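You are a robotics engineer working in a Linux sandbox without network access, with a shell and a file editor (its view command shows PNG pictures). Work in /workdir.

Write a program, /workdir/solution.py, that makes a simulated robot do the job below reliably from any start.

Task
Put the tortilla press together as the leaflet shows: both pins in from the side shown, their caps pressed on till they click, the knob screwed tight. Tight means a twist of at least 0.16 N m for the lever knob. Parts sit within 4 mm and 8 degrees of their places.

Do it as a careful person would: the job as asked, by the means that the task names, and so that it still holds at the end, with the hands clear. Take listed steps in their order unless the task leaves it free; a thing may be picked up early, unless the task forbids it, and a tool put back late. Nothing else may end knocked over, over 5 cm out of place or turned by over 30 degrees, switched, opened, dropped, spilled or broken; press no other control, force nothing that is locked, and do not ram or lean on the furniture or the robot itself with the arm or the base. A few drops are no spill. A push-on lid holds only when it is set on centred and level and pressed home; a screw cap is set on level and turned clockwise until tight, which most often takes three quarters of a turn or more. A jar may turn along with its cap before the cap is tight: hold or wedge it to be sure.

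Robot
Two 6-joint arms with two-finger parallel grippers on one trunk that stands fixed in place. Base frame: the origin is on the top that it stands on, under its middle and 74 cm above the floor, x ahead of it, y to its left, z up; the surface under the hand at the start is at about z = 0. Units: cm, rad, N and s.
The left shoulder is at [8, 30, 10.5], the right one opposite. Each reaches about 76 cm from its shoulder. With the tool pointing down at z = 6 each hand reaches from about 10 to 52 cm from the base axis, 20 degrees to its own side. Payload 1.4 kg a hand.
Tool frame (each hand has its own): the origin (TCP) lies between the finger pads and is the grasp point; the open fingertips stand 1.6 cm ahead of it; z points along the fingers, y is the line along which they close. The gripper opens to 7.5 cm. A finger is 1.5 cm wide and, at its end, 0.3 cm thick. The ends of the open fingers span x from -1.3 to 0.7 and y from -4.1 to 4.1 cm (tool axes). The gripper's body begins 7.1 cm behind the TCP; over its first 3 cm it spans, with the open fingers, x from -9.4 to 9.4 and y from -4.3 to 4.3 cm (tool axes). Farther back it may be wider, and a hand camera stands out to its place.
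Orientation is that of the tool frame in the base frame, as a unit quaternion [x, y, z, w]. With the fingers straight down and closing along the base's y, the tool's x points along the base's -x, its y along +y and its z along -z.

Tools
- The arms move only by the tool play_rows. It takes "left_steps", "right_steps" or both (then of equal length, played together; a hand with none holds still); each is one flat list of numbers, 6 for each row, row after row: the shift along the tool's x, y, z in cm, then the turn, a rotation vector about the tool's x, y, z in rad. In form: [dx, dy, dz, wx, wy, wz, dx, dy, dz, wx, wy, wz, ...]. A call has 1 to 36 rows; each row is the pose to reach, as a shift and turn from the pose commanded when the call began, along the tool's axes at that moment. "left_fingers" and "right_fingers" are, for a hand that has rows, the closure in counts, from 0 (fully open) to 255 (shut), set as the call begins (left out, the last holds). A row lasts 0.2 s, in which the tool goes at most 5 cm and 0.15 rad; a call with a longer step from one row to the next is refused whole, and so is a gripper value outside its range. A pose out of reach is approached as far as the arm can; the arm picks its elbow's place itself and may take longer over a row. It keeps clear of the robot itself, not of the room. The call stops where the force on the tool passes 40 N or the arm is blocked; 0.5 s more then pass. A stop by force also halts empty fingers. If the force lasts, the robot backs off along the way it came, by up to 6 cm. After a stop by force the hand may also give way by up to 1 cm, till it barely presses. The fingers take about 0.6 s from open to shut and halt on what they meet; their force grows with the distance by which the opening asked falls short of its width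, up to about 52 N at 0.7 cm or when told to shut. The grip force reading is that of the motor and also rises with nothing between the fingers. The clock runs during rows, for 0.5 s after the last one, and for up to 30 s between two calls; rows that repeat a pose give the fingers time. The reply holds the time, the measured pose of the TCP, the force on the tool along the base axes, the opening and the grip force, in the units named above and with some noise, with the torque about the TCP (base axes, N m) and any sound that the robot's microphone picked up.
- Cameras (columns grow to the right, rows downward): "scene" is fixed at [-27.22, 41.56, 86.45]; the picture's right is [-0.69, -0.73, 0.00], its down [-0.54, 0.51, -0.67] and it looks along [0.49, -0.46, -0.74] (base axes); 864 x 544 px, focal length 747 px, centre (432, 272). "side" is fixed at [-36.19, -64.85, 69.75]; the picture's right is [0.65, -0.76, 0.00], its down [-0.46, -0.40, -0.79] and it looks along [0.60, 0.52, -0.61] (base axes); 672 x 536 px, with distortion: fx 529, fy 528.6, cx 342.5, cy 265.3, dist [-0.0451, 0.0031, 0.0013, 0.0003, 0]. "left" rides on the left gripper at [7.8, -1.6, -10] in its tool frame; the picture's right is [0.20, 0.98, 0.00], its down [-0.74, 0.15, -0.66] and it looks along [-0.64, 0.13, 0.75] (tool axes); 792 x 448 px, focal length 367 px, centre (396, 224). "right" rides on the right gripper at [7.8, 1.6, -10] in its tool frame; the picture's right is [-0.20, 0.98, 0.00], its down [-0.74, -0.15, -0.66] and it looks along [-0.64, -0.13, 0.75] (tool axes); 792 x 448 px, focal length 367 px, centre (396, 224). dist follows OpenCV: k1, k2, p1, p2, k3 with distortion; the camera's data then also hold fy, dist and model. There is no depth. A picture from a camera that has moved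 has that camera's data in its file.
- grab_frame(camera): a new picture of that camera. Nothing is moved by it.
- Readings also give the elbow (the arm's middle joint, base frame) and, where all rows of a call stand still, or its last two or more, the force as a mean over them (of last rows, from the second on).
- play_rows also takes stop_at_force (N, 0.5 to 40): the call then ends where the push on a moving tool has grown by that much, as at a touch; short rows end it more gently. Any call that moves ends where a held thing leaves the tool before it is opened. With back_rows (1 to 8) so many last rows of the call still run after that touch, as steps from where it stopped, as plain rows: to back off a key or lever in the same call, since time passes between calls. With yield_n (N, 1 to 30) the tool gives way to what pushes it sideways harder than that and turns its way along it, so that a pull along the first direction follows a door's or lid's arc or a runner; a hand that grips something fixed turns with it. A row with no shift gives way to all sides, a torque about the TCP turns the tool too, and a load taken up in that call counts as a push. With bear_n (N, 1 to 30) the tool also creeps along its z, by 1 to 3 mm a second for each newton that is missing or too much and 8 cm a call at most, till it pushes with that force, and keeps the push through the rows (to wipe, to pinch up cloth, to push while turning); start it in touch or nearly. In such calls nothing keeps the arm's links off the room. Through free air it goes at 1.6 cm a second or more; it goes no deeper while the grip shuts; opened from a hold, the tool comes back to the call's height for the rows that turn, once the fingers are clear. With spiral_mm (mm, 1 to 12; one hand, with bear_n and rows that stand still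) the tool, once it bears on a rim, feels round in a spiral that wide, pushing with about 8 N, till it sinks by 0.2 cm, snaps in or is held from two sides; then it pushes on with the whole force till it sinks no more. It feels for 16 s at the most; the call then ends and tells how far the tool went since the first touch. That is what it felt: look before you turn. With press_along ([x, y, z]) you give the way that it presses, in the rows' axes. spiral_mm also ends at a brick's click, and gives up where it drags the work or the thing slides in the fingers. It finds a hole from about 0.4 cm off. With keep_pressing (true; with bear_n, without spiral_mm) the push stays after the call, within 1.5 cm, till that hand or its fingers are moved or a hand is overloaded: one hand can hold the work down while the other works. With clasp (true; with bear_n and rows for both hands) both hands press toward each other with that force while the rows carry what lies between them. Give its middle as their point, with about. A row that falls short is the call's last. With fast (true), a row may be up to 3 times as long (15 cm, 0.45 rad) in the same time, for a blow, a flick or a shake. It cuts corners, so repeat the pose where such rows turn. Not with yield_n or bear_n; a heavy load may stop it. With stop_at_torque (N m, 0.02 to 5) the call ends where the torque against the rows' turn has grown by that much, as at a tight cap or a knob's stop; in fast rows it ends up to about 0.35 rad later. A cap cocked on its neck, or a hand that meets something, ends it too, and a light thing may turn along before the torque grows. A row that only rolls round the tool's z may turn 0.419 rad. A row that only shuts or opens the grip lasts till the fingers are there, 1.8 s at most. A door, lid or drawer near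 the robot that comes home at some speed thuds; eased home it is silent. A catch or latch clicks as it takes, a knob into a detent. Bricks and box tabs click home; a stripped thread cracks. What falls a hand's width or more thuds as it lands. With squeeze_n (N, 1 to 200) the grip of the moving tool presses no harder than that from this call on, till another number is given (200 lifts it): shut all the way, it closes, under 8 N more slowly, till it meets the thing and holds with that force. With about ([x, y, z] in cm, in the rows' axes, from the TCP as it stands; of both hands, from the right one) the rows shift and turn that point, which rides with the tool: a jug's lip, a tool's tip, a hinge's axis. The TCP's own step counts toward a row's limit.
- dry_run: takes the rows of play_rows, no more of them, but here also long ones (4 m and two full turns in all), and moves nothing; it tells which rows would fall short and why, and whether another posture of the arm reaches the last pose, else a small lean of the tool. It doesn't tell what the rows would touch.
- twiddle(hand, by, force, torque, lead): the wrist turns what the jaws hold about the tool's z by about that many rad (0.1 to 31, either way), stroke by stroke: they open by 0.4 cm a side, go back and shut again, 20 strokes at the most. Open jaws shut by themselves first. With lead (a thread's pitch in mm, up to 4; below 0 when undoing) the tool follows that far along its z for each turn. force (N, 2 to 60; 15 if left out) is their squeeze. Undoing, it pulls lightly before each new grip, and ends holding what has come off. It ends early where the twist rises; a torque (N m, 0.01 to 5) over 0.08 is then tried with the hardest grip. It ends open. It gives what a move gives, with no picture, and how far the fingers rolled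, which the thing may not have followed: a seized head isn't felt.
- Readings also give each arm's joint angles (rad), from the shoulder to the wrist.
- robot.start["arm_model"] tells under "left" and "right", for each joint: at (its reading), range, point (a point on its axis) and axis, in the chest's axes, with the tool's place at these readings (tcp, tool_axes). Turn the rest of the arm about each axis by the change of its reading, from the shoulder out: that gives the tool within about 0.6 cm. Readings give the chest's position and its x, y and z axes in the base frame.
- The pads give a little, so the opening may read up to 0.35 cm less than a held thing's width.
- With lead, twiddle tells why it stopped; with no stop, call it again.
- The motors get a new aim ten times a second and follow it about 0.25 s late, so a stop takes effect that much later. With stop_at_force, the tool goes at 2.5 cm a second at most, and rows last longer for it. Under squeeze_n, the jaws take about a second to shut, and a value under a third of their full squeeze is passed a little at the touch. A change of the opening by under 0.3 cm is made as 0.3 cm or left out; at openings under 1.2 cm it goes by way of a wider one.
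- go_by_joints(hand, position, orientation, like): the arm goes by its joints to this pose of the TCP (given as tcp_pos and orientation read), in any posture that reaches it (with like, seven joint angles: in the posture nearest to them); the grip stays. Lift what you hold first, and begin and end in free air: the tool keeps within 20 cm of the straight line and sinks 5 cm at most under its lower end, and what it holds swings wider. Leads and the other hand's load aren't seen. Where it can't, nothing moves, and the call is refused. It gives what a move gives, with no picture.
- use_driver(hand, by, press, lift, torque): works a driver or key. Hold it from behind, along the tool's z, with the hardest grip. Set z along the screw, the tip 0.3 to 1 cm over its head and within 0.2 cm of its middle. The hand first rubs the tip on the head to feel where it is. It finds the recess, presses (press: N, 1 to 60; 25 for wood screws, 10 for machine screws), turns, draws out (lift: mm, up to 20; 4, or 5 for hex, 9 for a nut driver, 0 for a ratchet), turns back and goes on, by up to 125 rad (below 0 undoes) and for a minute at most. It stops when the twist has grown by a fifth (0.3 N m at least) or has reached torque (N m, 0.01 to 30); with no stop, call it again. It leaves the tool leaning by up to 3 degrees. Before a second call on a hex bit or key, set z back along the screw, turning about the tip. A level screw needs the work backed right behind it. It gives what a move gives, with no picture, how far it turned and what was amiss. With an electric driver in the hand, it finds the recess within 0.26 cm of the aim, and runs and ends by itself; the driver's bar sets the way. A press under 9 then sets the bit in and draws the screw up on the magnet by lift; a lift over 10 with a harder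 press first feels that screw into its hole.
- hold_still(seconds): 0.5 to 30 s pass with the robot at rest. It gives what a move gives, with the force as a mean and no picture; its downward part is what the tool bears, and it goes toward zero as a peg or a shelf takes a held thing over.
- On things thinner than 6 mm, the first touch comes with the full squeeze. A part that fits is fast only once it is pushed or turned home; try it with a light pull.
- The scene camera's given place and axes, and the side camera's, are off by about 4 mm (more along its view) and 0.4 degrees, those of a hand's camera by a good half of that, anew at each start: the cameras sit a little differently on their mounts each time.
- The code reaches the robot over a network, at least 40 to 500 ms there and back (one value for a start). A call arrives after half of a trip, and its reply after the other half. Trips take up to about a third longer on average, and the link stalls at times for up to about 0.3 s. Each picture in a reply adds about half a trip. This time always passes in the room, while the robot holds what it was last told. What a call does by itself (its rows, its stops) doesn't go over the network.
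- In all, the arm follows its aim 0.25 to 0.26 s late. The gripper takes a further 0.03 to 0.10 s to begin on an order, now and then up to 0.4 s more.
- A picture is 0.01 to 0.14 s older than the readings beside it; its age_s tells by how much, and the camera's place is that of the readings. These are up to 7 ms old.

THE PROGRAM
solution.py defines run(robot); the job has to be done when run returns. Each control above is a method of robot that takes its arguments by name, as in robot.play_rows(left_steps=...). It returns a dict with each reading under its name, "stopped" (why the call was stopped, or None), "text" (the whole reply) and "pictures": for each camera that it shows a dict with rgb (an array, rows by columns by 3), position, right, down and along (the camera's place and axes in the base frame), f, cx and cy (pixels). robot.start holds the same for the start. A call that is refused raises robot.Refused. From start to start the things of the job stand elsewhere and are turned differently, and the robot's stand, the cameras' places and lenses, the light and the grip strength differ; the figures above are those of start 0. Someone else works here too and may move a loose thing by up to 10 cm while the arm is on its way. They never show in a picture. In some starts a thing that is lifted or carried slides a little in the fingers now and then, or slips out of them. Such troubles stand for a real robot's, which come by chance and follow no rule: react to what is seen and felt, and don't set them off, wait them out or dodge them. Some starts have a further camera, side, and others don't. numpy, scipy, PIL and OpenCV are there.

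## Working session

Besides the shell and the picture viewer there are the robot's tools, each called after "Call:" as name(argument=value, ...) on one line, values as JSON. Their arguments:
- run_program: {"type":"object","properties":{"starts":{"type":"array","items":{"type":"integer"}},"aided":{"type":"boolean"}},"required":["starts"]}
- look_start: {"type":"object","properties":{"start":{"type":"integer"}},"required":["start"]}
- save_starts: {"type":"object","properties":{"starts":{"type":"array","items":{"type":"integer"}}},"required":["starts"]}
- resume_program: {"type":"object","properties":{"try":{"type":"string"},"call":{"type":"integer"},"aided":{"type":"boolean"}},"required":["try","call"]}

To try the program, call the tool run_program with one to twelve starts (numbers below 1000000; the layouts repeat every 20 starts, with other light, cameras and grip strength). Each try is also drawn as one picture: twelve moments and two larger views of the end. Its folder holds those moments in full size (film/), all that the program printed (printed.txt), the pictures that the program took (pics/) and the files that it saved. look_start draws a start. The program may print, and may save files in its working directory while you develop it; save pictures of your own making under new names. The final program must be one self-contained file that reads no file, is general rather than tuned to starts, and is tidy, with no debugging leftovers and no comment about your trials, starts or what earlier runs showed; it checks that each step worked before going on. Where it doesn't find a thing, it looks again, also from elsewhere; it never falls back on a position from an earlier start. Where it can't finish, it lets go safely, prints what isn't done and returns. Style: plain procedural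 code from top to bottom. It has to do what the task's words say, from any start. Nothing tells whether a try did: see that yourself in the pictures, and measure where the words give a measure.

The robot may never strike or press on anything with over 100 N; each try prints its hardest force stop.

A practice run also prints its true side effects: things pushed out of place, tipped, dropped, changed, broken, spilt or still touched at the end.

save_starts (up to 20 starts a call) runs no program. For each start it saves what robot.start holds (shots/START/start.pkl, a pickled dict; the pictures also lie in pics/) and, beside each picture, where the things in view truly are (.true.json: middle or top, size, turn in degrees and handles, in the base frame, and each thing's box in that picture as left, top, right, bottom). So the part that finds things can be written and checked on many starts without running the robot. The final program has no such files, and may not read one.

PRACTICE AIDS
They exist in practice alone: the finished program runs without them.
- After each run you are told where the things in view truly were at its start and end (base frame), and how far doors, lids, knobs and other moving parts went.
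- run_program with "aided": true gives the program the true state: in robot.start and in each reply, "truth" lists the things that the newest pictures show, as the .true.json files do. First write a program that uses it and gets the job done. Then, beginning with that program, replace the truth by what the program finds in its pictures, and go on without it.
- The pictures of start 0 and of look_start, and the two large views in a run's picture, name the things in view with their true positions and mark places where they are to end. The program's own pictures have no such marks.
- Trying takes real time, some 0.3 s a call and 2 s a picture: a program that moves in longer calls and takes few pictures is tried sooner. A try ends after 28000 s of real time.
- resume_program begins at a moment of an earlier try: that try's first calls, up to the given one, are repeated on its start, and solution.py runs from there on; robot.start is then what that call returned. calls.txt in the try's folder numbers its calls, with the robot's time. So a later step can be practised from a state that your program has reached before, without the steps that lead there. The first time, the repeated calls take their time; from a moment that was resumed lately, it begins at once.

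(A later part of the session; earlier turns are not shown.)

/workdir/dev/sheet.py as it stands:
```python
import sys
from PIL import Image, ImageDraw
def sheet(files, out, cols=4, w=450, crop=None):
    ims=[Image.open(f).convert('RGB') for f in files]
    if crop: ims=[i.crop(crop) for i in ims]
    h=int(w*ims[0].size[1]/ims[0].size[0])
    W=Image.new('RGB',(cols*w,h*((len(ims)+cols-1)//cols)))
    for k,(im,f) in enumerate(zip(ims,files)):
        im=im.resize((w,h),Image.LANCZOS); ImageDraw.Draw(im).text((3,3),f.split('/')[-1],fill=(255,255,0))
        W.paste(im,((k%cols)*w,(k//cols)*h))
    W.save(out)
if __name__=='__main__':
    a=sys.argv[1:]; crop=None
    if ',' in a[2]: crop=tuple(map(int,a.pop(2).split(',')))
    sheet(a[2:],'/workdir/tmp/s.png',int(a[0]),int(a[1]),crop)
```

```bash
cd /workdir; grep -nvE " play .*head pan|KEEP|fingers (left|right)" runs/026_start303/log.txt | grep -n -iE "cap|ends" | head -40; ls runs/026_start303/pics | sort -n | awk -F_ '$1>=150 && $1<=200' | tr '\n' ' '
```

```text
75:86:159 393s STAGE fit the first cap wall 571 cpu 58
76:88:165 404s  obs p53 l cap 1 0.69/0.68/0.65/0.66/0.69 new  sur 2 d 1.02 0.9 r 20 err[-0.11 -0.01 -0.02]
77:90:167 409s  obs p54 l cap 1 0.69/0.69   sur 6 d 0.59 1.0 r 19 err[0.04 -0.13 -0.05]
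78:91:167 409s ends -0.68 0.08
80:93:170 413s  obs p55 l cap 1 0.67/0.67   sur 2 d 0.16 0.3 r 18 err[0.09 -0.21 -0.05]
81:94:172 416s  obs p56 l cap 1 0.67/0.67   sur 2 d 0.10 0.1 r 16 err[0.15 -0.25 -0.06]
82:95:177 428s  grasp left cap 1 [-0.02 0.05 0.04] [-0.22 -0.24 0.23] gap 1.66 57.90
83:96:188 452s  obs p57 l cap 1 0.68/0.68   sur 0 d 0.23 1.2 r 17 err[0.03 0.55 -0.05]
84:97:190 455s  obs p58 l cap 1 0.70/0.70   sur 2 d 0.08 0.2 r 15 err[0.10 0.54 -0.05]
85:98:194 464s  grasp left cap 1 [0.00 -0.03 0.10] [0.08 -0.02 -0.16] gap 1.64 57.70
86:99:196 466s  obs p59 l cap 1 0.58/0.58   sur 1 d 0.15 1.5 r 14 err[0.29 0.54 -0.07]
88:101:200 474s  obs p61 l cap 1 0.56/0.57   sur 0 d 0.04 0.4 r 14 err[0.36 0.63 0.23]
91:104:202 478s  obs p62 l cap 1 0.56/0.53   sur 0 d 0.01 0.1 r 14 err[0.23 0.62 0.23]
93:106:204 484s  obs p63 r cap 1 0.42/0.43   sur 9 d 0.44 0.1 r 27 err[0.17 0.31 -0.05]
95:108:206 491s  obs p64 r cap 1 0.52/0.53   sur 1 d 0.24 0.3 r 23 err[0.23 0.14 0.08]
97:110:217 528s cap [0.00 0.08] 0.55 [-0.19 -0.03 -0.28]
99:112:219 530s  obs p65 l cap 1 0.53/0.55   sur 0 d 0.02 0.0 r 14 err[0.29 0.33 0.02]
100:113:222 542s cap [0.00 0.24] 0.55 [-0.25 -0.04 -0.10]
102:115:224 544s  obs p66 l cap 1 0.54/0.55   sur 0 d 0.01 0.0 r 14 err[0.22 0.36 0.08]
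103:116:227 557s cap [-0.14 0.16] 0.55 [-0.34 -0.11 -0.17]
104:117:228 561s cap [-0.14 0.16] 0.95 [-0.58 -0.04 -0.33]
106:119:230 563s  obs p67 l cap 1 0.54/0.55   sur 0 d 0.01 0.0 r 14 err[0.30 0.38 0.03]
107:120:233 576s cap [-0.14 0.00] 0.55 [-0.42 -0.10 -0.36]
109:122:235 577s  obs p68 l cap 1 0.56/0.58   sur 0 d 0.01 0.1 r 14 err[0.23 0.40 0.08]
110:123:241 600s cap [-0.00 -0.08] 0.55 [-0.28 -0.18 -0.40]
112:125:243 601s  obs p69 l cap 1 0.57/0.57   sur 0 d 0.01 0.0 r 14 err[0.33 0.33 0.13]
113:126:249 624s cap [0.14 -0.00] 0.55 [-0.12 -0.13 -0.26]
114:127:250 628s cap [0.14 -0.00] 0.95 [-0.21 -0.10 -0.52]
116:129:252 630s  obs p70 l cap 1 0.52/0.56   sur 0 d 0.01 0.0 r 14 err[0.25 0.35 0.07]
117:130:255 643s cap [0.14 0.16] 0.55 [-0.05 -0.18 -0.10]
119:132:257 644s  obs p71 l cap 1 0.53/0.56   sur 0 d 0.01 0.0 r 14 err[0.29 0.42 0.09]
120:133:260 657s cap [0.00 0.40] 0.55 [-0.34 -0.12 0.03]
122:135:262 659s  obs p72 l cap 1 0.56/0.59   sur 0 d 0.01 0.0 r 14 err[0.29 0.39 0.05]
123:136:265 672s cap [-0.19 0.34] 0.55 [-0.39 -0.13 -0.06]
125:138:267 673s  obs p73 l cap 1 0.58/0.55   sur 0 d 0.01 0.0 r 14 err[0.34 0.37 0.12]
126:139:270 686s cap [-0.30 0.18] 0.55 [-0.62 -0.15 -0.20]
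128:141:272 688s  obs p74 l cap 1 0.60/0.59   sur 0 d 0.01 0.0 r 14 err[0.29 0.35 0.05]
129:142:275 701s cap [-0.30 -0.02] 0.55 [-0.51 -0.17 -0.39]
131:144:277 702s  obs p75 l cap 1 0.55/0.57   sur 0 d 0.01 0.0 r 14 err[0.27 0.45 0.08]
132:145:281 719s cap [-0.19 -0.18] 0.55 [-0.42 -0.18 -0.65]
150_left.json 150_left.png 177_left.json 177_left.png 179_left.json 179_left.png 181_left.json 181_left.png 184_left.json 184_left.png 186_left.json 186_left.png 192_right.json 192_right.png 196_scene.json 196_scene.png 197_side.json 197_side.png 200_left.json 200_left.png 
```

```bash
cd /workdir; python3 dev/sheet.py 2 792 runs/026_start303/pics/{177,179,181,184}_left.png; ls runs/026_start303/pics | sort -n | awk -F_ '$1>=196 && $1<=260' | grep png| tr '\n' ' '; sed -n 160,172p runs/026_start303/calls.txt | cut -c1-150
```

```text
196_scene.png 197_side.png 200_left.png 202_left.png 205_left.png 207_left.png 225_left.png 227_left.png 234_left.png 236_left.png 238_left.png 240_left.png 242_right.png 244_right.png 259_left.png 160 397.7 s play_rows
161 398.1 s grab_frame
162 398.7 s grab_frame
163 401.8 s play_rows
164 403.7 s play_rows
165 404.1 s grab_frame
166 409.0 s play_rows
167 409.4 s grab_frame
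168 411.7 s play_rows
169 413.4 s play_rows
170 413.8 s grab_frame
171 416.3 s play_rows
172 416.7 s grab_frame
```

```bash
cd /workdir; python3 dev/sheet.py 2 792 runs/026_start303/pics/{200,202,205,207,234,240}_left.png
```

```text
(no output)
```

View /workdir/tmp/s.png

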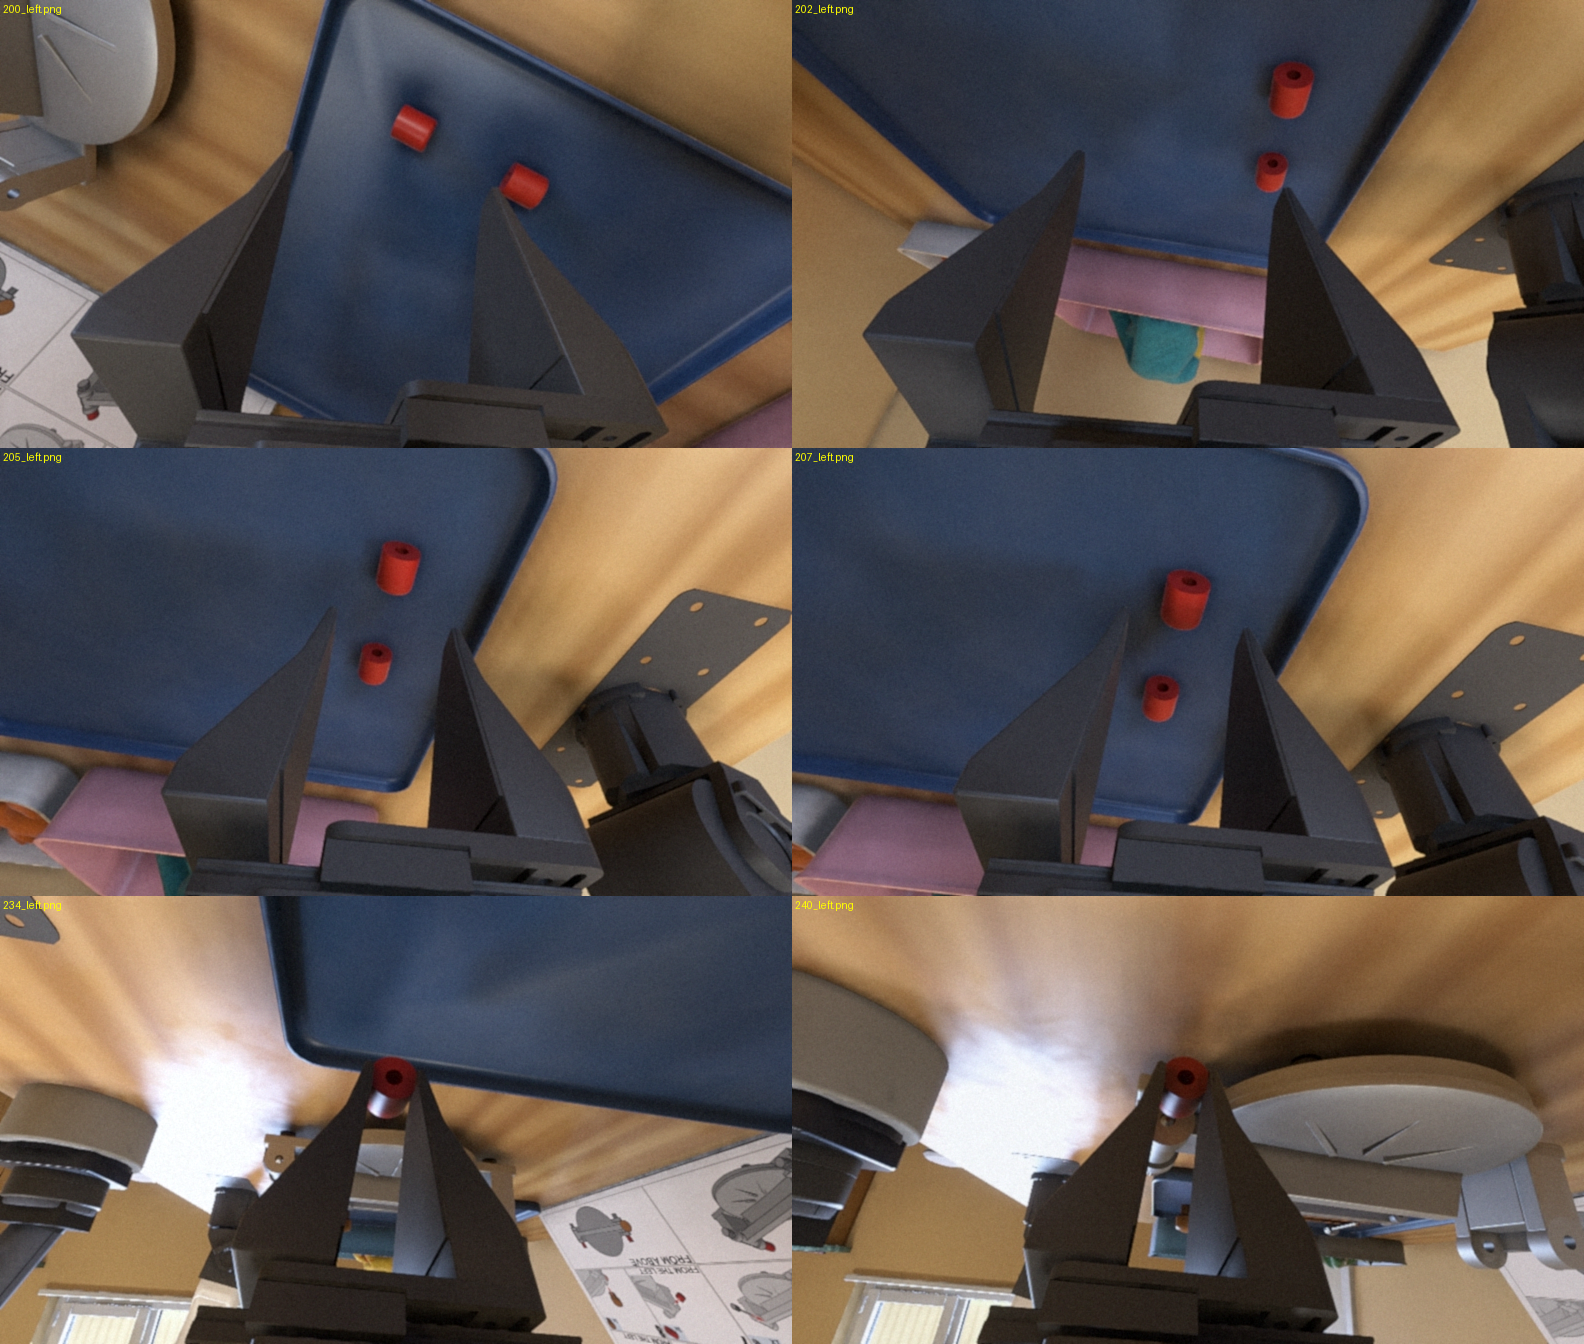

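```bash
cd /workdir; cat dev/wrapper.py; grep -n "def colours_at" -A14 src/c_vision.py; grep -h " ends " runs/02*/log.txt runs/01[5-9]*/log.txt | awk '{print $5}' | sort -n | tr '\n' ' '; ls runs/026_start303 | head -30
```

```text
"""Development harness: logging, overlays, checkpoints."""
import glob, os, pickle, time, types, traceback, importlib.util, shutil
import numpy as np, cv2
import main as M
from main import *
np.set_printoptions(precision=2, suppress=True, linewidth=220, floatmode='fixed')
NAMES = {'base':'press base','plate':'upper press plate','lever':'press lever','pin':'hinge pin','cap':'pin cap','knob':'lever knob'}
CENTRE = {'base':(.1,0,3.9),'plate':(-1.475,0,1.65),'lever':(-11.3,0,.52),'pin':(3.34,0,0),'cap':(0,0,0),'knob':(0,0,1.9)}
W = dict(calls=0, truth=[], m=[], pic=0, log=None, stop=None, last=None)
class Done(Exception): pass
def fmt(a):
    if isinstance(a, np.ndarray): return '['+' '.join('%.2f'%v for v in a.ravel())+']'
    return '%.2f'%a if isinstance(a, (float, np.floating)) else str(a)
def say(*a):
    if W['log'] is None: W['log'] = open('log.txt', 'w')
    print('%d %.0fs' % (W['calls'], S.get('reply', {}).get('time', 0)), *map(fmt, a), file=W['log'], flush=True)
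def err(name):
    c = apply(place(name), CENTRE[kind(name)]); ts = [t for t in W['truth'] if t['name']==NAMES[kind(name)]]
    if not ts: return ''
    t = min(ts, key=lambda t: norm(c-t['centre']))
    return 'err'+fmt(c-t['centre']) + (' yaw %.1f' % wrap(heading(place(name))-t['yaw']-90) if kind(name) in ('base','plate','lever') else '')
def overlay(pic, name, T, colour):
    if W['last'] is not pic: W['last'] = pic; W['im'] = cv2.resize(pic['rgb'][..., ::-1], None, fx=2, fy=2, interpolation=cv2.INTER_CUBIC)
    e = edges_in_view(pic, MODELS[kind(name)], T, in_the_way(pic, name))
    for u, v in (project(pic, apply(T, e[:, :3]))+.5)*2-.5: cv2.circle(W['im'], (int(round(u)), int(round(v))), 1, colour, -1)
    os.makedirs('ov', exist_ok=True); cv2.imwrite('ov/%03d.jpg' % W['pic'], W['im'])
def trace(what, *a):
    if what == 'match': W['m'].append(a)
    elif what == 'observe':
        pic, name, score, how = a; m = W['m'][-1 if how else 0]
        d = diff(m[2], m[3])
        say(' obs p%d'%W['pic'], pic['camera'][0], name, '/'.join('%.2f'%x[4] for x in W['m']), {True:'LOOSE',False:''}.get(how, how), '' if score and name in S['things'] else 'UNSEEN', 'sur %.0f'%m[5], 'd %.2f %.1f'%(norm(d[:3]), np.degrees(norm(d[3:]))), 'r %.0f'%norm(apply(m[3], MIDDLE[kind(name)])), err(name) if name in S['things'] else '')
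        overlay(pic, name, m[3], (0,255,0) if score and name in S['things'] else (0,0,255)); W['m'] = []
    elif what == 'play':
        part, options, r = a
        extra = [l for l in r['text'].split('\n') if not l.startswith(('left_','right_','time','chest','stops so far')) and 'joints allow' not in l]
        if extra or r['stopped']: say('  play', list(part), options, extra)
    elif what == 'settle': say('  settle', a[0][0], a[1][:3], 'ang %.1f' % np.degrees(norm(a[1][3:]))) if W.get('verbose') else None
    elif what == 'fingers': say(' fingers', a[0], a[1], a[2][:3], np.degrees(a[2][3:]))
    elif what == 'grasp': say(' grasp', a[0], a[1], a[2][:3], np.degrees(a[2][3:]), 'gap', gap(a[0]), S['reply'][a[0]+'_finger_force'])
    elif what == 'truth': say(' truth', [(t['centre'], t['yaw']) for t in W['truth'] if t['name']==NAMES[a[0]]])
    elif what == 'keep':
        say('KEEP', 'fall_%03d.pkl' % W['pic'])
        pickle.dump(dict(S={k: (v if k!='reply' else {x: y for x, y in v.items() if x!='pictures'}) for k, v in S.items() if k not in ('robot','album')}, name=a[0], guess=a[2], truth=W.get('all'), pics=[{k: p[k] for k in ('camera','rgb','mask','pose','f','cx','cy')} for p in a[1]]), open('fall_%03d.pkl' % W['pic'], 'wb'))
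    elif what == 'stage':
        A = W.get('all', {}); b = A.get(NAMES['base'])
        if b: say('REL', *[x for w in ('plate', 'lever', 'knob') if NAMES[w] in A for x in (w, apply(turn(z=-b['yaw']-90), np.array(A[NAMES[w]]['centre'])-b['centre']), int(A[NAMES[w]]['yaw']-b['yaw']))], 'base', b['centre'], b['yaw']+90)
        say('STAGE', a[0], 'wall %.0f cpu %.0f' % (time.time()-W['t0'], time.process_time()))
        pickle.dump(dict(S={k: (v if k!='reply' else {x: y for x, y in v.items() if x!='pictures'}) for k, v in S.items() if k not in ('robot','album')}, stage=a[0], calls=W['calls']), open('ck_%03d.pkl' % W['calls'], 'wb'))
        if a[0] == W['stop']: raise Done
    else: say(*a)
def proxy(robot):
    p = types.SimpleNamespace(start=robot.start, Refused=robot.Refused)
    def wrap_(n):
        def f(**k):
            if n == 'grab_frame' and k['camera'] in HANDS and W.get('states', True):
                os.makedirs('st', exist_ok=True); pickle.dump({k_: (v if k_!='reply' else {x: y for x, y in v.items() if x!='pictures'}) for k_, v in S.items() if k_ not in ('robot','album')}, open('st/%03d.pkl' % (W['pic']+1), 'wb'))
            for h in HANDS:
                nm = S.get('things') and held_by(h)
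                if nm in W.get('drops', ()) and list(k) == [h+'_steps'] and len(k[h+'_steps']) >= 60 and W['rng'].random() < (0.6 if len(k[h+'_steps']) == 120 else 1):
                    W['drops'].remove(nm); j = int(W['rng'].integers(2, len(k[h+'_steps'])//6))
                    robot.play_rows(**{h+'_steps': k[h+'_steps'][:6*j]}); robot.play_rows(**{h+'_steps': [0.]*12}, **fingers(h, WIDTH[kind(nm)]+1.5))
                    r = robot.play_rows(**{h+'_steps': [0.]*18, h+'_fingers': 255}); W['calls'] += 3; say('DROP', nm, j, r[h+'_tcp_pos']); return dict(r, stopped='dropped')
            W['calls'] += 1; r = getattr(robot, n)(**k)
            if n == 'grab_frame': W['pic'] += 1
            if r.get('truth'): W['truth'] = r['truth']; W.setdefault('all', {}).update({t['name']: t for t in r['truth']})
            if n not in ('grab_frame', 'play_rows'): trace('play', {n: 0}, k, r)
            return r
        return f
    for n in ('play_rows','grab_frame','hold_still','twiddle','dry_run','go_by_joints'): setattr(p, n, wrap_(n))
    return p
def run(robot, stop=None, resume=None, script=None, verbose=False, drops=(), share=1):
    W.update(drops=[d for d in drops if np.random.default_rng().random() < share], rng=np.random.default_rng(), stop=stop, t0=time.time(), verbose=verbose); M.trace = stage_trace; p = proxy(robot)
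    try:
        if resume:
            c = pickle.load(open('/workdir/runs/'+resume, 'rb')); S.clear(); S.update(c['S'], robot=p, album=[]); S.setdefault('lost', {}); S.setdefault('blocked', []); S.setdefault('taken', set()); W['calls'] = c['calls']
            if stop or not script: M.work_through(M.STEPS[[s[0] for s in M.STEPS].index(c['stage']):])
        else: M.run(p)
        if not script: stage_trace('stage', 'end')
    except Done: pass
    except Exception: say(traceback.format_exc()); print('CRASH', traceback.format_exc()[-600:]); return
    if script:
        try: exec(open('/workdir/dev/'+script).read(), dict(vars(M), say=say, W=W))
        except Exception: say(traceback.format_exc()); print('CRASH', traceback.format_exc()[-600:])
def stage_trace(what, *a):
    if what == 'stage': M.take_in(S['robot'].hold_still(seconds=0.5))
    trace(what, *a)
268:def colours_at(pic, T, points):
269-    """Brightness, red over blue and red over green (logarithms) at those of a thing's points that are in view."""
270-    uv = project(pic, apply(T, points)).round().astype(int)
271-    uv = uv[(uv >= 0).all(1) & (uv < pic['mask'].shape[::-1]).all(1)]
272-    uv = uv[pic['mask'][uv[:, 1], uv[:, 0]] == 0]
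273-    return pic['colour'][uv[:, 1], uv[:, 0]]
274-
275-
276-def is_red(colours):
277-    return (colours[..., 2] > 0.6) & (colours[..., 2] > 0.72 * colours[..., 1])
278-
279-
280-def share_in_view(pic, shape, T):
281-    eye = inv(T)[:3, 3]
282-    return len(edges_in_view(pic, shape, T)) / max(1, (~hidden(shape, eye, outline(shape, eye)[:, :3])).sum())
-0.03 -0.02 -0.01 -0.00 -0.00 0.00 0.00 0.00 0.01 0.02 0.02 0.02 0.02 0.02 0.03 0.03 0.03 0.04 0.04 0.04 0.05 0.08 0.40 0.43 0.45 0.47 0.48 0.48 0.48 0.51 0.51 0.51 0.51 0.51 0.51 0.51 0.53 0.54 0.54 0.54 0.56 0.57 0.57 0.58 0.59 0.59 0.59 0.60 0.61 0.62 0.64 0.65 0.67 0.70 0.71 0.72 0.73 0.77 0.80 calls.txt
ck_001.pkl
ck_030.pkl
ck_048.pkl
ck_089.pkl
ck_159.pkl
ck_1619.pkl
ck_1645.pkl
ck_1690.pkl
ck_1752.pkl
ck_1893.pkl
ck_1909.pkl
fall_282.pkl
fall_290.pkl
fall_299.pkl
fall_308.pkl
fall_313.pkl
fall_320.pkl
film
film.png
log.txt
ov
pics
printed.txt
solution.py
st
```

```bash
cd /workdir; cat src/c_vision.py
```

```text
# ---------------------------------------------------------------- fitting models to pictures

def project(pic, points):
    return points[..., :2] / np.maximum(points[..., 2:], 0.1) * pic['f'] + [pic['cx'] - 0.5, pic['cy'] - 0.5]


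def add_gradients(pic):
    logs = np.log(cv2.GaussianBlur(pic['rgb'].astype(np.float32), (0, 0), 0.8) + 20)
    pic['colour'] = np.dstack([logs.mean(2), 1.2 * (logs[..., 0] - logs[..., 2]), 1.2 * (logs[..., 0] - logs[..., 1])])
    pic['gx'], pic['gy'] = cv2.Scharr(pic['colour'], -1, 1, 0) / 32, cv2.Scharr(pic['colour'], -1, 0, 1) / 32
    pic['light'] = np.exp(1.5 * pic['colour'][..., 0])
    pic['grain'] = 0.012 + 2 * float(np.median(norm(pic['gx'][::3, ::3], axis=2)))
    return pic


def mask_robot(pic):
    """Mark the pixels that show the robot itself."""
    mask, to_camera = np.zeros(pic['rgb'].shape[:2], np.uint8), inv(pic['pose'])
    for hand in HANDS:
        own = hand == pic['camera']
        opening = max(gap(hand), WIDTH[kind(held_by(hand))] - 0.1 if held_by(hand) else 0)
        rack = list(itertools.product((-5, 0.9), (-opening / 2 - 2.5, max(opening / 2 + 2.5, 3.8)), (-5.7, -8)))
        for piece in finger_pieces(opening) + [rack]:
            corners = apply(to_camera @ tool_pose(hand), piece)
            if corners[:, 2].min() > 1:
                rim = cv2.convexHull(project(pic, corners).round().astype(np.int32))
                cv2.fillConvexPoly(mask, rim, 1)
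                cv2.polylines(mask, [rim], True, 1, 5 if own else 9)
        if not own:
            for *centre, r in body_balls(hand, true_joints(hand), opening)[6:]:
                c = apply(to_camera, centre)
                if c[2] > 1.5 * r:
                    cv2.circle(mask, project(pic, c).round().astype(int).tolist(), int(r * pic['f'] / c[2]), 1, -1)
    pic['mask'] = mask
    pic.pop('maps', None)


def prepare(camera, raw):
    pic = dict(camera=camera, rgb=np.asarray(raw['rgb']), f=raw['f'], cx=raw['cx'], cy=raw['cy'], pose=camera_reading(raw))
    if raw.get('dist') is not None:
        lenses = [np.array([[raw['f'], 0, raw['cx'] - 0.5], [0, fy, raw['cy'] - 0.5], [0, 0, 1]])
                  for fy in (raw.get('fy', raw['f']), raw['f'])]
        pic['rgb'] = cv2.undistort(pic['rgb'], lenses[0], np.array(raw['dist'], float), None, lenses[1])
    if camera in HANDS:
        note_joints(camera, pic['pose'] @ inv(S[camera]['camera']))
        pic['pose'] = tool_pose(camera) @ mount(camera)
    mask_robot(pic)
    return add_gradients(pic)


def snap(camera):
    pic = prepare(camera, S['robot'].grab_frame(camera=camera)['pictures'][camera])
    S['album'] = S['album'][-11:] + [{key: pic[key] for key in ('rgb', 'mask', 'pose', 'f', 'cx', 'cy')}]
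    return pic


def edge_strength(gx, gy, nx, ny, grain):
    """How much the colours change across a direction rather than along it, from 0 to 1, and the raw change."""
    across, along = gx * nx + gy * ny, gy * nx - gx * ny
    across, along = [np.sqrt(np.einsum('...k,...k', g, g)) for g in (across, along)]
    return np.maximum(across - along, 0) / (across + grain), across


PAD = 100


def edge_maps(pic):
    """Blurred edge strength for eight directions, at half size and padded."""
    if 'maps' not in pic:
        layers = []
        for a in np.arange(8, dtype=np.float32) * np.float32(np.pi / 8):
            s = edge_strength(pic['gx'], pic['gy'], np.cos(a), np.sin(a), pic['grain'])[0]
            s[pic['mask'] > 0] = 0
            s = cv2.GaussianBlur(cv2.dilate(s, np.ones((3, 3))), (0, 0), 1.5)[::2, ::2]
            s = s - 0.5 * cv2.blur(s, (15, 15))
            s[pic['mask'][::2, ::2] > 0] = 0.12
            layers.append(s)
        pic['maps'] = np.pad(np.array(layers), ((0, 0), (PAD, PAD), (PAD, PAD)), constant_values=0.12)
    return pic['maps']


def slide_template(maps, uv, normals, weights, reach):
    """The mean edge strength under a template for every shift of up to reach map cells."""
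    layers = np.round(np.arctan2(normals[:, 1], normals[:, 0]) * 8 / np.pi).astype(int) % 8
    n = 2 * reach + 1
    corners = np.clip(np.round(uv / 2).astype(int) + PAD - reach, 0, [maps.shape[2] - n, maps.shape[1] - n])
    total = np.zeros((n, n), np.float32)
    for layer, (i, j), w in zip(layers.tolist(), corners.tolist(), (weights / weights.sum()).tolist()):
        total += w * maps[layer, j:j + n, i:i + n]
    return total


def edges_in_view(pic, shape, T, others=()):
    """The edge rows of a shape at pose T (camera axes) that nothing hides."""
    eye = inv(T)[:3, 3]
    edges = outline(shape, eye)
    points = apply(T, edges[:, :3])
    uv = project(pic, points).round().astype(int)
    height, width = pic['mask'].shape
    ok = (points[:, 2] > 1) & (uv > 3).all(1) & (uv < [width - 4, height - 4]).all(1)
    ok[ok] = pic['mask'][uv[ok, 1], uv[ok, 0]] == 0
    ok[ok] = ~hidden(shape, eye, edges[ok, :3])
    for other, back in others:
        ok[ok] = ~hidden(other, back[:3, 3], apply(back, points[ok]))
    return edges[ok]


def draw_edges(pic, edges, T):
    """Edge points in camera axes and in the picture, with their normals there and their weights."""
    points = apply(T, edges[:, :3])
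    uv = project(pic, points)
    along = project(pic, points + 0.01 * edges[:, 3:6] @ T[:3, :3].T) - uv
    weights = edges[:, 6] * np.clip(norm(along, axis=1) * 100 * points[:, 2] / pic['f'], 1e-3, 1)
    return points, uv, unit(along[:, ::-1] * [-1, 1]), weights


def pixel_rates(pic, points, normals, centre):
    """How far edge points move along their normals for a shift of their shape and a turn about centre."""
    g = np.column_stack([normals, -(normals * points[:, :2]).sum(1) / points[:, 2]]) * pic['f'] / points[:, 2:]
    return np.hstack([g, np.cross(points - centre, g)])


def edge_peaks(pic, uv, normals, reach):
    """Offsets and strengths of the picture's edges along each point's normal."""
    d = np.arange(-reach, reach + 0.1, 0.5)
    nx, ny = normals[:, :1].astype(np.float32), normals[:, 1:].astype(np.float32)
    x, y = (uv[:, :1] + nx * d).astype(np.float32), (uv[:, 1:] + ny * d).astype(np.float32)
    gx, gy = [sum(cv2.remap(pic[g], x + k * ny, y - k * nx, cv2.INTER_CUBIC) for k in (-1.5, 0, 1.5)) / 3
              for g in ('gx', 'gy')]
    strength, raw = edge_strength(gx, gy, nx[..., None], ny[..., None], pic['grain'])
    strength *= cv2.remap(pic['mask'], x, y, cv2.INTER_NEAREST) == 0
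    raw *= cv2.remap(pic['light'], x, y, cv2.INTER_CUBIC)
    a, b, c = raw[:, :-2], raw[:, 1:-1], raw[:, 2:]
    peak = (b > a) & (b >= c)
    return d[1:-1] + peak * 0.25 * (a - c) / np.minimum(a - 2 * b + c, -1e-9), strength[:, 1:-1] * peak


def refine(pic, shape, T, prior, info, others, widths):
    """Pull a pose onto the picture's edges. Gives the pose, how well it matches, and its information."""
    score, H = 0., info
    for width in widths:
        edges = edges_in_view(pic, shape, T, others)
        if len(edges) < 12:
            return T, 0., info
        _, uv, normals, weights = draw_edges(pic, edges, T)
        offsets, strengths = edge_peaks(pic, uv, normals, int(2.5 * width + 1))
        each = np.arange(len(uv))
        for _ in range(5):
            points = apply(T, edges[:, :3])
            misses = offsets - ((project(pic, points) - uv) * normals).sum(1)[:, None]
            votes = strengths * np.exp(-0.5 * (misses / width) ** 2)
            best = votes.argmax(1)
            A, w = pixel_rates(pic, points, normals, T[:3, 3]), weights * votes[each, best] / width ** 2
            H = A.T @ (A * w[:, None]) + info
            T = moved(T, np.linalg.solve(H, A.T @ (w * misses[each, best]) + info @ diff(T, prior)))
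            score = (weights * votes[each, best]).sum() / (weights.sum() + 3)
    return T, score, H


def locate(pic, shape, prior, cov, others=(), tries=40):
    """The best fit of a shape near a prior pose: rough guesses are slid over the picture, the best refined."""
    rng, info = np.random.default_rng(0), inv(cov)
    edges = edges_in_view(pic, shape, prior, others)
    if len(edges) < 12:
        return prior, 0., info
    edges = edges[rng.permutation(len(edges))[:160]]
    points, uv, normals, weights = draw_edges(pic, edges, prior)
    middle = np.average(points, 0, weights)
    G = pixel_rates(pic, np.array([middle, middle]), np.eye(2), prior[:3, 3])
    pixel_cov = G @ cov @ G.T
    K = cov @ G.T @ inv(pixel_cov)
    A = pixel_rates(pic, points, normals, prior[:3, 3])
    rough = [(np.inf, prior)]
    if np.sqrt(((A @ cov) * A).sum(1).max()) > 2.5:
        reach = int(min(PAD - 1, 2 + 1.5 * np.sqrt(pixel_cov.diagonal().max())))
        shifts = 2 * np.dstack(np.meshgrid(*[np.arange(-reach, reach + 1)] * 2))
        cost = 0.003 * ((shifts @ inv(pixel_cov)) * shifts).sum(2)
        for k, d in enumerate(rng.standard_normal((tries, 6)) @ np.linalg.cholesky(cov).T):
            d = (d - K @ G @ d) * (k > 0)
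            _, uv, normals, weights = draw_edges(pic, edges, moved(prior, d))
            scores = slide_template(edge_maps(pic), uv, normals, weights, reach) - cost
            best = np.unravel_index(scores.argmax(), scores.shape)
            goal = np.average(uv, 0, weights) + shifts[best]
            for _ in range(3):
                d = d + K @ (goal - np.average(project(pic, apply(moved(prior, d), edges[:, :3])), 0, weights))
            rough.append((scores[best], moved(prior, d)))
        rough.sort(key=lambda guess: -guess[0])

    def merit(fit):
        return fit[1] - 0.003 * diff(prior, fit[0]) @ info @ diff(prior, fit[0])

    best = max((refine(pic, shape, T, prior, info, others, (3.5, 2.2, 1.5)) for _, T in rough[:6]), key=merit)
    return refine(pic, shape, best[0], prior, info, others, (1.5, 1.5))


def in_the_way(pic, name=None):
    """The known things but one, each with the camera's pose in its axes."""
    return [(MODELS[kind(other)], inv(place(other)) @ pic['pose']) for other in S['things'] if other != name]


GOOD_FIT = dict(base=0.42, plate=0.42, lever=0.42, pin=0.36, cap=0.4, knob=0.36)


def match(pic, name, new=False):
    """Fit a thing in a picture near where it is believed to be: a score (0: not there) and the filter's update."""
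    hand = pic['camera'] if pic['camera'] in HANDS else None

    def pose_of(x):
        return inv(tool_pose(hand, x) @ mount(hand, x) if hand else pic['pose']) @ place(name, x)

    prior, J, cov = predict(pose_of, set(slots_of(hand or 'table') + slots_of(name)))
    if hand:
        pic['pose'] = tool_pose(hand) @ mount(hand)
    else:
        cov = cov + spread(np.eye(3), 0.7, 0.4)
    loose = np.degrees(np.sqrt(np.trace(cov[3:, 3:]))) > 3
    T, score, H = locate(pic, MODELS[kind(name)], prior, cov, in_the_way(pic, name), 100 if loose else 25)
    surprise = diff(prior, T) @ inv(cov) @ diff(prior, T)
    if parent(name) == 'table':
        score = min(score, likeness(pic, kind(name), T, new))
    seen = score > GOOD_FIT[kind(name)] and surprise < 45
    trace('match', pic, name, prior, T, score, surprise, seen)
    return score * seen, (pose_of, J, cov, T, inv(H))


def observe(pic, name):
    """Learn from a picture where a thing is, allowing that it may have been pushed or have slid. False if it isn't seen."""
    score, update = match(pic, name)
    before, held = S['P'].copy(), parent(name) in HANDS
    if held:
        blind_to_tilt = kind(name) == ('lever' if pic['camera'] == parent(name) else 'pin')
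        doubt(name, (0.4, 0.08, 0.4), 0.5 if blind_to_tilt else (1.5, 8, 0.5))
    else:
        doubt(name, (0.8, 0.8, 0.05), (0.5, 0.5, 6))
    loose_score, loose_update = match(pic, name)
    if loose_score > score + (0.1 if held else 0.05):
        score, update = loose_score, loose_update
    else:
        S['P'] = before
    if score:
        correct(*update)
    trace('observe', pic, name, score, update is loose_update)
    return score > 0


def observe_fingers(pic):
    """Learn how the camera sits on its mount from the wide open fingers."""
    hand = pic['camera']

    def pose_of(x):
        return inv(mount(hand, x))

    bare = dict(pic, mask=np.zeros_like(pic['mask']))
    bare.pop('maps', None)
    bare['mask'][int(pic['cy'] + 0.38 * pic['f']):] = 1
    prior, J, cov = predict(pose_of, ARM_SLOT[hand] + MOUNT)
    cov = cov + spread(prior[:3, :3], (0.03, 0.01, 0.06), 0.15)
    T, score, H = locate(bare, OPEN_FINGERS, prior, cov, tries=20)
    if score > 0.4:
        correct(pose_of, J, cov, T, inv(H))
        pic['pose'] = tool_pose(hand) @ mount(hand)
        mask_robot(pic)
    trace('fingers', hand, score, S['x'][ARM_SLOT[hand] + MOUNT])


# ---------------------------------------------------------------- finding things

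def colours_at(pic, T, points):
    """Brightness, red over blue and red over green (logarithms) at those of a thing's points that are in view."""
    uv = project(pic, apply(T, points)).round().astype(int)
    uv = uv[(uv >= 0).all(1) & (uv < pic['mask'].shape[::-1]).all(1)]
    uv = uv[pic['mask'][uv[:, 1], uv[:, 0]] == 0]
    return pic['colour'][uv[:, 1], uv[:, 0]]


def is_red(colours):
    return (colours[..., 2] > 0.6) & (colours[..., 2] > 0.72 * colours[..., 1])


def share_in_view(pic, shape, T):
    eye = inv(T)[:3, 3]
    return len(edges_in_view(pic, shape, T)) / max(1, (~hidden(shape, eye, outline(shape, eye)[:, :3])).sum())


def likeness(pic, what, T, new=True):
    """A bound on a fit's score: a cap is red, the knob brown and a pin grey; a pin has a head, the plate a knuckle."""
    cloud = np.array(list(itertools.product((-0.5, 0, 0.5), repeat=3))) * dict(knob=2, pin=(5, 0.2, 0.2)).get(what, 1)
    colours = colours_at(pic, T, cloud + MIDDLE[what])
    warmth = colours[:, 1]
    right = dict(cap=is_red(colours), knob=(warmth > 0.4) & ~is_red(colours), pin=np.abs(warmth - 0.25) < 0.5).get(what)
    if right is not None and right.sum() <= 0.55 * len(right):
        return 0.
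    if what in TELLING_END:
        share = share_in_view(pic, TELLING_END[what], T)
        if new or share > 0.6:
            score = refine(pic, TELLING_END[what], T, T, 1e9 * np.eye(6), (), (1.5,))[1]
            return score * min(1, 0.3 + share) + dict(pin=0.05, plate=0.2)[what]
    return 1.


def top_view(pic, corner, size, z, scale):
    """The picture laid onto the level z: its columns run along x and its rows along y, scale to the cm."""
    x, y = np.meshgrid(*[corner[k] + np.arange(int(size[k] * scale)) / scale for k in (0, 1)])
    points = apply(inv(pic['pose']), np.dstack([x, y, np.full_like(x, z)]))
    uv = project(pic, points).astype(np.float32)
    blur = np.clip(0.4 * pic['f'] / np.median(norm(points, axis=2)) / scale, 0.3, 3)
    rgb = cv2.remap(cv2.GaussianBlur(pic['rgb'], (0, 0), blur), uv, None, cv2.INTER_LINEAR, borderMode=cv2.BORDER_REPLICATE)
    mask = cv2.remap(pic['mask'], uv, None, cv2.INTER_NEAREST, borderValue=1)
    mask[points[..., 2] < 1] = 1
    return add_gradients(dict(rgb=rgb, mask=mask))


def find_trays(pics):
    """The two dark blue trays: rectangles that are blue inside and have wood round them."""
    corner, size, scale, evidence, views = np.array([0., -75.]), (70, 150), 2, 0, 0.2
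    for pic in pics:
        top = top_view(pic, corner, size, 1.2, scale)
        warmth = top['colour'][..., 1]
        views = views + (top['mask'] == 0)
        evidence = evidence + (top['mask'] == 0) * (np.clip(-warmth / 0.2, 0, 1) - np.clip((warmth - 0.45) / 0.2, 0, 1))
    x, y = np.meshgrid(*[np.arange(-25 * scale, 25 * scale + 1) / scale] * 2)
    headings, scores = np.arange(-21, 21.1, 1.5), []
    for a in headings:
        out = (np.abs(apply(turn(z=-a), np.dstack([x, y, 0 * x]))[..., :2]) - TRAY_HALF).max(2)
        kernel = np.select([out < -2, out < 0, out < 2], [0.2, 1, -0.7], 0)
        scores.append(cv2.filter2D((evidence / views).astype(np.float32), -1, kernel / np.abs(kernel).sum()))
    scores, found = np.array(scores), []
    for _ in HANDS:
        k, j, i = np.unravel_index(scores.argmax(), scores.shape)
        if scores[k, j, i] < 0.125:
            return False
        found.append(shift(*(corner + np.array([i, j]) / scale)) @ turn(z=headings[k]))
        scores[:, max(0, j - 40 * scale):j + 40 * scale] = -1
    S['trays'] = dict(zip(HANDS, sorted(found, key=lambda T: -T[1, 3])))
    return True


SEARCH = dict(base=(5, 6), plate=(5, 6), lever=(5, 4), pin=(12, 6), cap=(16, 15), knob=(10, 360))  # scale, heading step


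def lying(what, x, y, a):
    """The pose of a thing that lies with its middle over x, y."""
    return shift(x, y, floor_at((x, y)) * (what != 'base') + REST_HEIGHT[what]) @ turn(z=a) @ shift(-MIDDLE[what][0])


def sweep(pic, what, centre, half):
    """Rough places of a lying thing within half of centre: its outline is slid over a top view at every heading."""
    (scale, step), shape, eye = SEARCH[what], MODELS[what], pic['pose'][:3, 3]
    cells = np.ceil(np.array(half) / (0.25 * eye[2] + 2)).astype(int)
    cell = np.array(half) / cells
    rim = norm(shape['edges'][:, :3] - MIDDLE[what], axis=1).max() + 1.5
    corner, z = np.array(centre[:2]) - half - rim, apply(lying(what, *centre[:2], 0), MIDDLE[what])[2]
    top = top_view(pic, corner, 2 * (np.array(half) + rim), z, scale)
    maps, reach, found = edge_maps(top), int(cell.max() * scale / 2) + 1, []
    for index in np.ndindex(*cells):
        middle = corner + rim + (2 * np.array(index) + 1) * cell
        (i0, j0), (i1, j1) = ((middle + np.outer((-1, 1), cell) - corner) * scale).astype(int)
        if top['mask'][j0:j1 + 1, i0:i1 + 1].all():
            continue
        for a in range(0, 360, step):
            T = lying(what, *middle, a)
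            local_eye = apply(inv(T), eye)
            edges = outline(shape, local_eye)
            edges = edges[::len(edges) // 300 + 1]
            edges = edges[~hidden(shape, local_eye, edges[:, :3])]
            rays = apply(T, np.array([edges[:, :3], edges[:, :3] + 0.01 * edges[:, 3:6]])) - eye
            uv, ahead = (eye[:2] + rays[..., :2] * (z - eye[2]) / rays[..., 2:] - corner) * scale
            weights = edges[:, 6] * np.clip(norm(ahead - uv, axis=1) * 100 / scale, 1e-3, 1)
            scores = slide_template(maps, uv, (ahead - uv)[:, ::-1] * [-1, 1], weights, reach)
            for _ in range(2):
                j, i = np.unravel_index(scores.argmax(), scores.shape)
                found.append((scores[j, i], *(middle + (np.array([i, j]) - reach) * 2 / scale), a))
                cv2.circle(scores, (int(i), int(j)), scale, -1, -1)
    distinct = []
    for _, x, y, a in sorted(found, reverse=True):
        if len(distinct) < 8 and all(np.hypot(x - u, y - v) > 1.5 or abs(wrap(a - b)) > 25 for u, v, b in distinct):
            distinct.append((x, y, a))
    return distinct


def red_spots(pic, centre, half):
    """The middles of red patches of a cap's size."""
    corner, scale = np.array(centre[:2]) - half, 6
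    top = top_view(pic, corner, 2 * np.array(half), 1.2, scale)
    red = (is_red(top['colour']) & (top['mask'] == 0)).astype(np.uint8)
    _, _, stats, middles = cv2.connectedComponentsWithStats(cv2.morphologyEx(red, cv2.MORPH_CLOSE, np.ones((3, 3))))
    return [corner + m / scale for m, area in zip(middles[1:], stats[1:, cv2.CC_STAT_AREA] / scale ** 2) if 1 < area < 9]


def search(pic, what, centre, half):
    """Fits (score, pose) of a lying thing within half of centre, the best first."""
    if what == 'cap':
        rough = [guess for spot in red_spots(pic, centre, half)[:6] for guess in sweep(pic, what, spot, (0.6, 0.6))[:4]]
    else:
        rough = sweep(pic, what, centre, half)
    to_camera, shape, fits = inv(pic['pose']), MODELS[what], []
    height, tilt, widths = (0.7, 3, (5, 3.5, 2.2, 1.5)) if pic['camera'] in HANDS else (0.2, 0.5, (2.2, 1.5, 1))
    for x, y, a in rough:
        prior = to_camera @ lying(what, x, y, a)
        info = inv(spread(prior[:3, :3], (1, 1, height), (tilt, tilt, 8)))
        T, score, _ = refine(pic, shape, prior, prior, info, (), widths)
        score = min(score * min(1, 0.4 + share_in_view(pic, shape, T)), likeness(pic, what, T))
        if score > 0.2:
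            ray = pic['pose'][:3, :3] @ apply(T, MIDDLE[what])
            z = apply(lying(what, x, y, a), MIDDLE[what])[2]
            x, y, _ = pic['pose'][:3, 3] + ray * (z - pic['pose'][2, 3]) / ray[2]
            fits.append((score, lying(what, x, y, heading(pic['pose'] @ T))))
    return sorted(fits, key=lambda fit: -fit[0])
```

```bash
cd /workdir; python3 - <<'E'
import cv2
a=cv2.imread('runs/026_start303/ov/054.jpg')[80:280,900:1100]
b=cv2.imread('runs/026_start303/ov/055.jpg')[140:340,700:900]
c=cv2.imread('runs/026_start303/ov/059.jpg')[280:480,690:890]
import numpy as np
cv2.imwrite('tmp/s.png',cv2.resize(np.hstack([a,b,c]),None,fx=2.5,fy=2.5,interpolation=cv2.INTER_CUBIC))
E
ls runs/*/st -d | wc -l; ls dev; cat dev/fall.py | head -40
```

```text
97
__pycache__
blk.py
calib.py
calib2.py
capstat.py
crop.py
e0.py
e1.py
ed.py
f0.py
f1.py
f2.py
f3.py
f4.py
f5.py
fall.py
g1.py
g2.py
g3.py
g4.py
g5.py
g6.py
g7.py
hand.py
k1.py
kin0.py
lay.py
lg.sh
lint.py
load.py
m_base.py
m_fing.py
m_parts.py
main.py
mk.sh
mock.py
mod0.py
reach.py
replay.py
rp.sh
sheet.py
stress.py
stress_lever.py
stress_lever2.py
t0.py
t1.py
t2.py
t_bias.py
t_bore.py
t_clear.py
t_find.py
t_knob.py
t_kp.py
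t_pin.py
t_reach.py
t_route.py
t_x.py
variants.py
vis0.py
wrapper.py
import glob, pickle, sys, time, os
import numpy as np, cv2
import main as M
from main import *
np.set_printoptions(precision=2, suppress=True, linewidth=200)
FILES = sorted(glob.glob('/workdir/runs/*/fall_*.pkl'))
def tag(f): return f.split('/')[-2][1:3] + '_' + f.split('start')[1].split('/')[0] + ':' + f[-7:-4]
def load(f):
    d = pickle.load(open(f, 'rb')); S.clear(); S.update(d['S']); S.setdefault('blocked', [])
    d['pics'] = [add_gradients(p) for p in d['pics']]
    t = d['truth'][{'lever': 'press lever', 'plate': 'upper press plate'}[d['name']]]
    d['centre'], d['yaw'] = np.array(t['centre']), t['yaw']
    return d
def byname(t): return [f for f in FILES if tag(f) == t][0]
def draw(d, T, w=520):
    out = []
    for p in d['pics']:
        im = p['rgb'][..., ::-1].copy()
        if T is not None:
            C = inv(p['pose']) @ T
            for u, v in project(p, apply(C, edges_in_view(p, MODELS[d['name']], C)[:, :3])): cv2.circle(im, (int(u+.5), int(v+.5)), 1, (0,255,0), -1)
        out.append(cv2.resize(im, (w, w*448//792), interpolation=cv2.INTER_AREA))
    return np.hstack(out + [0*out[0]] * (3 - len(out)))
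```

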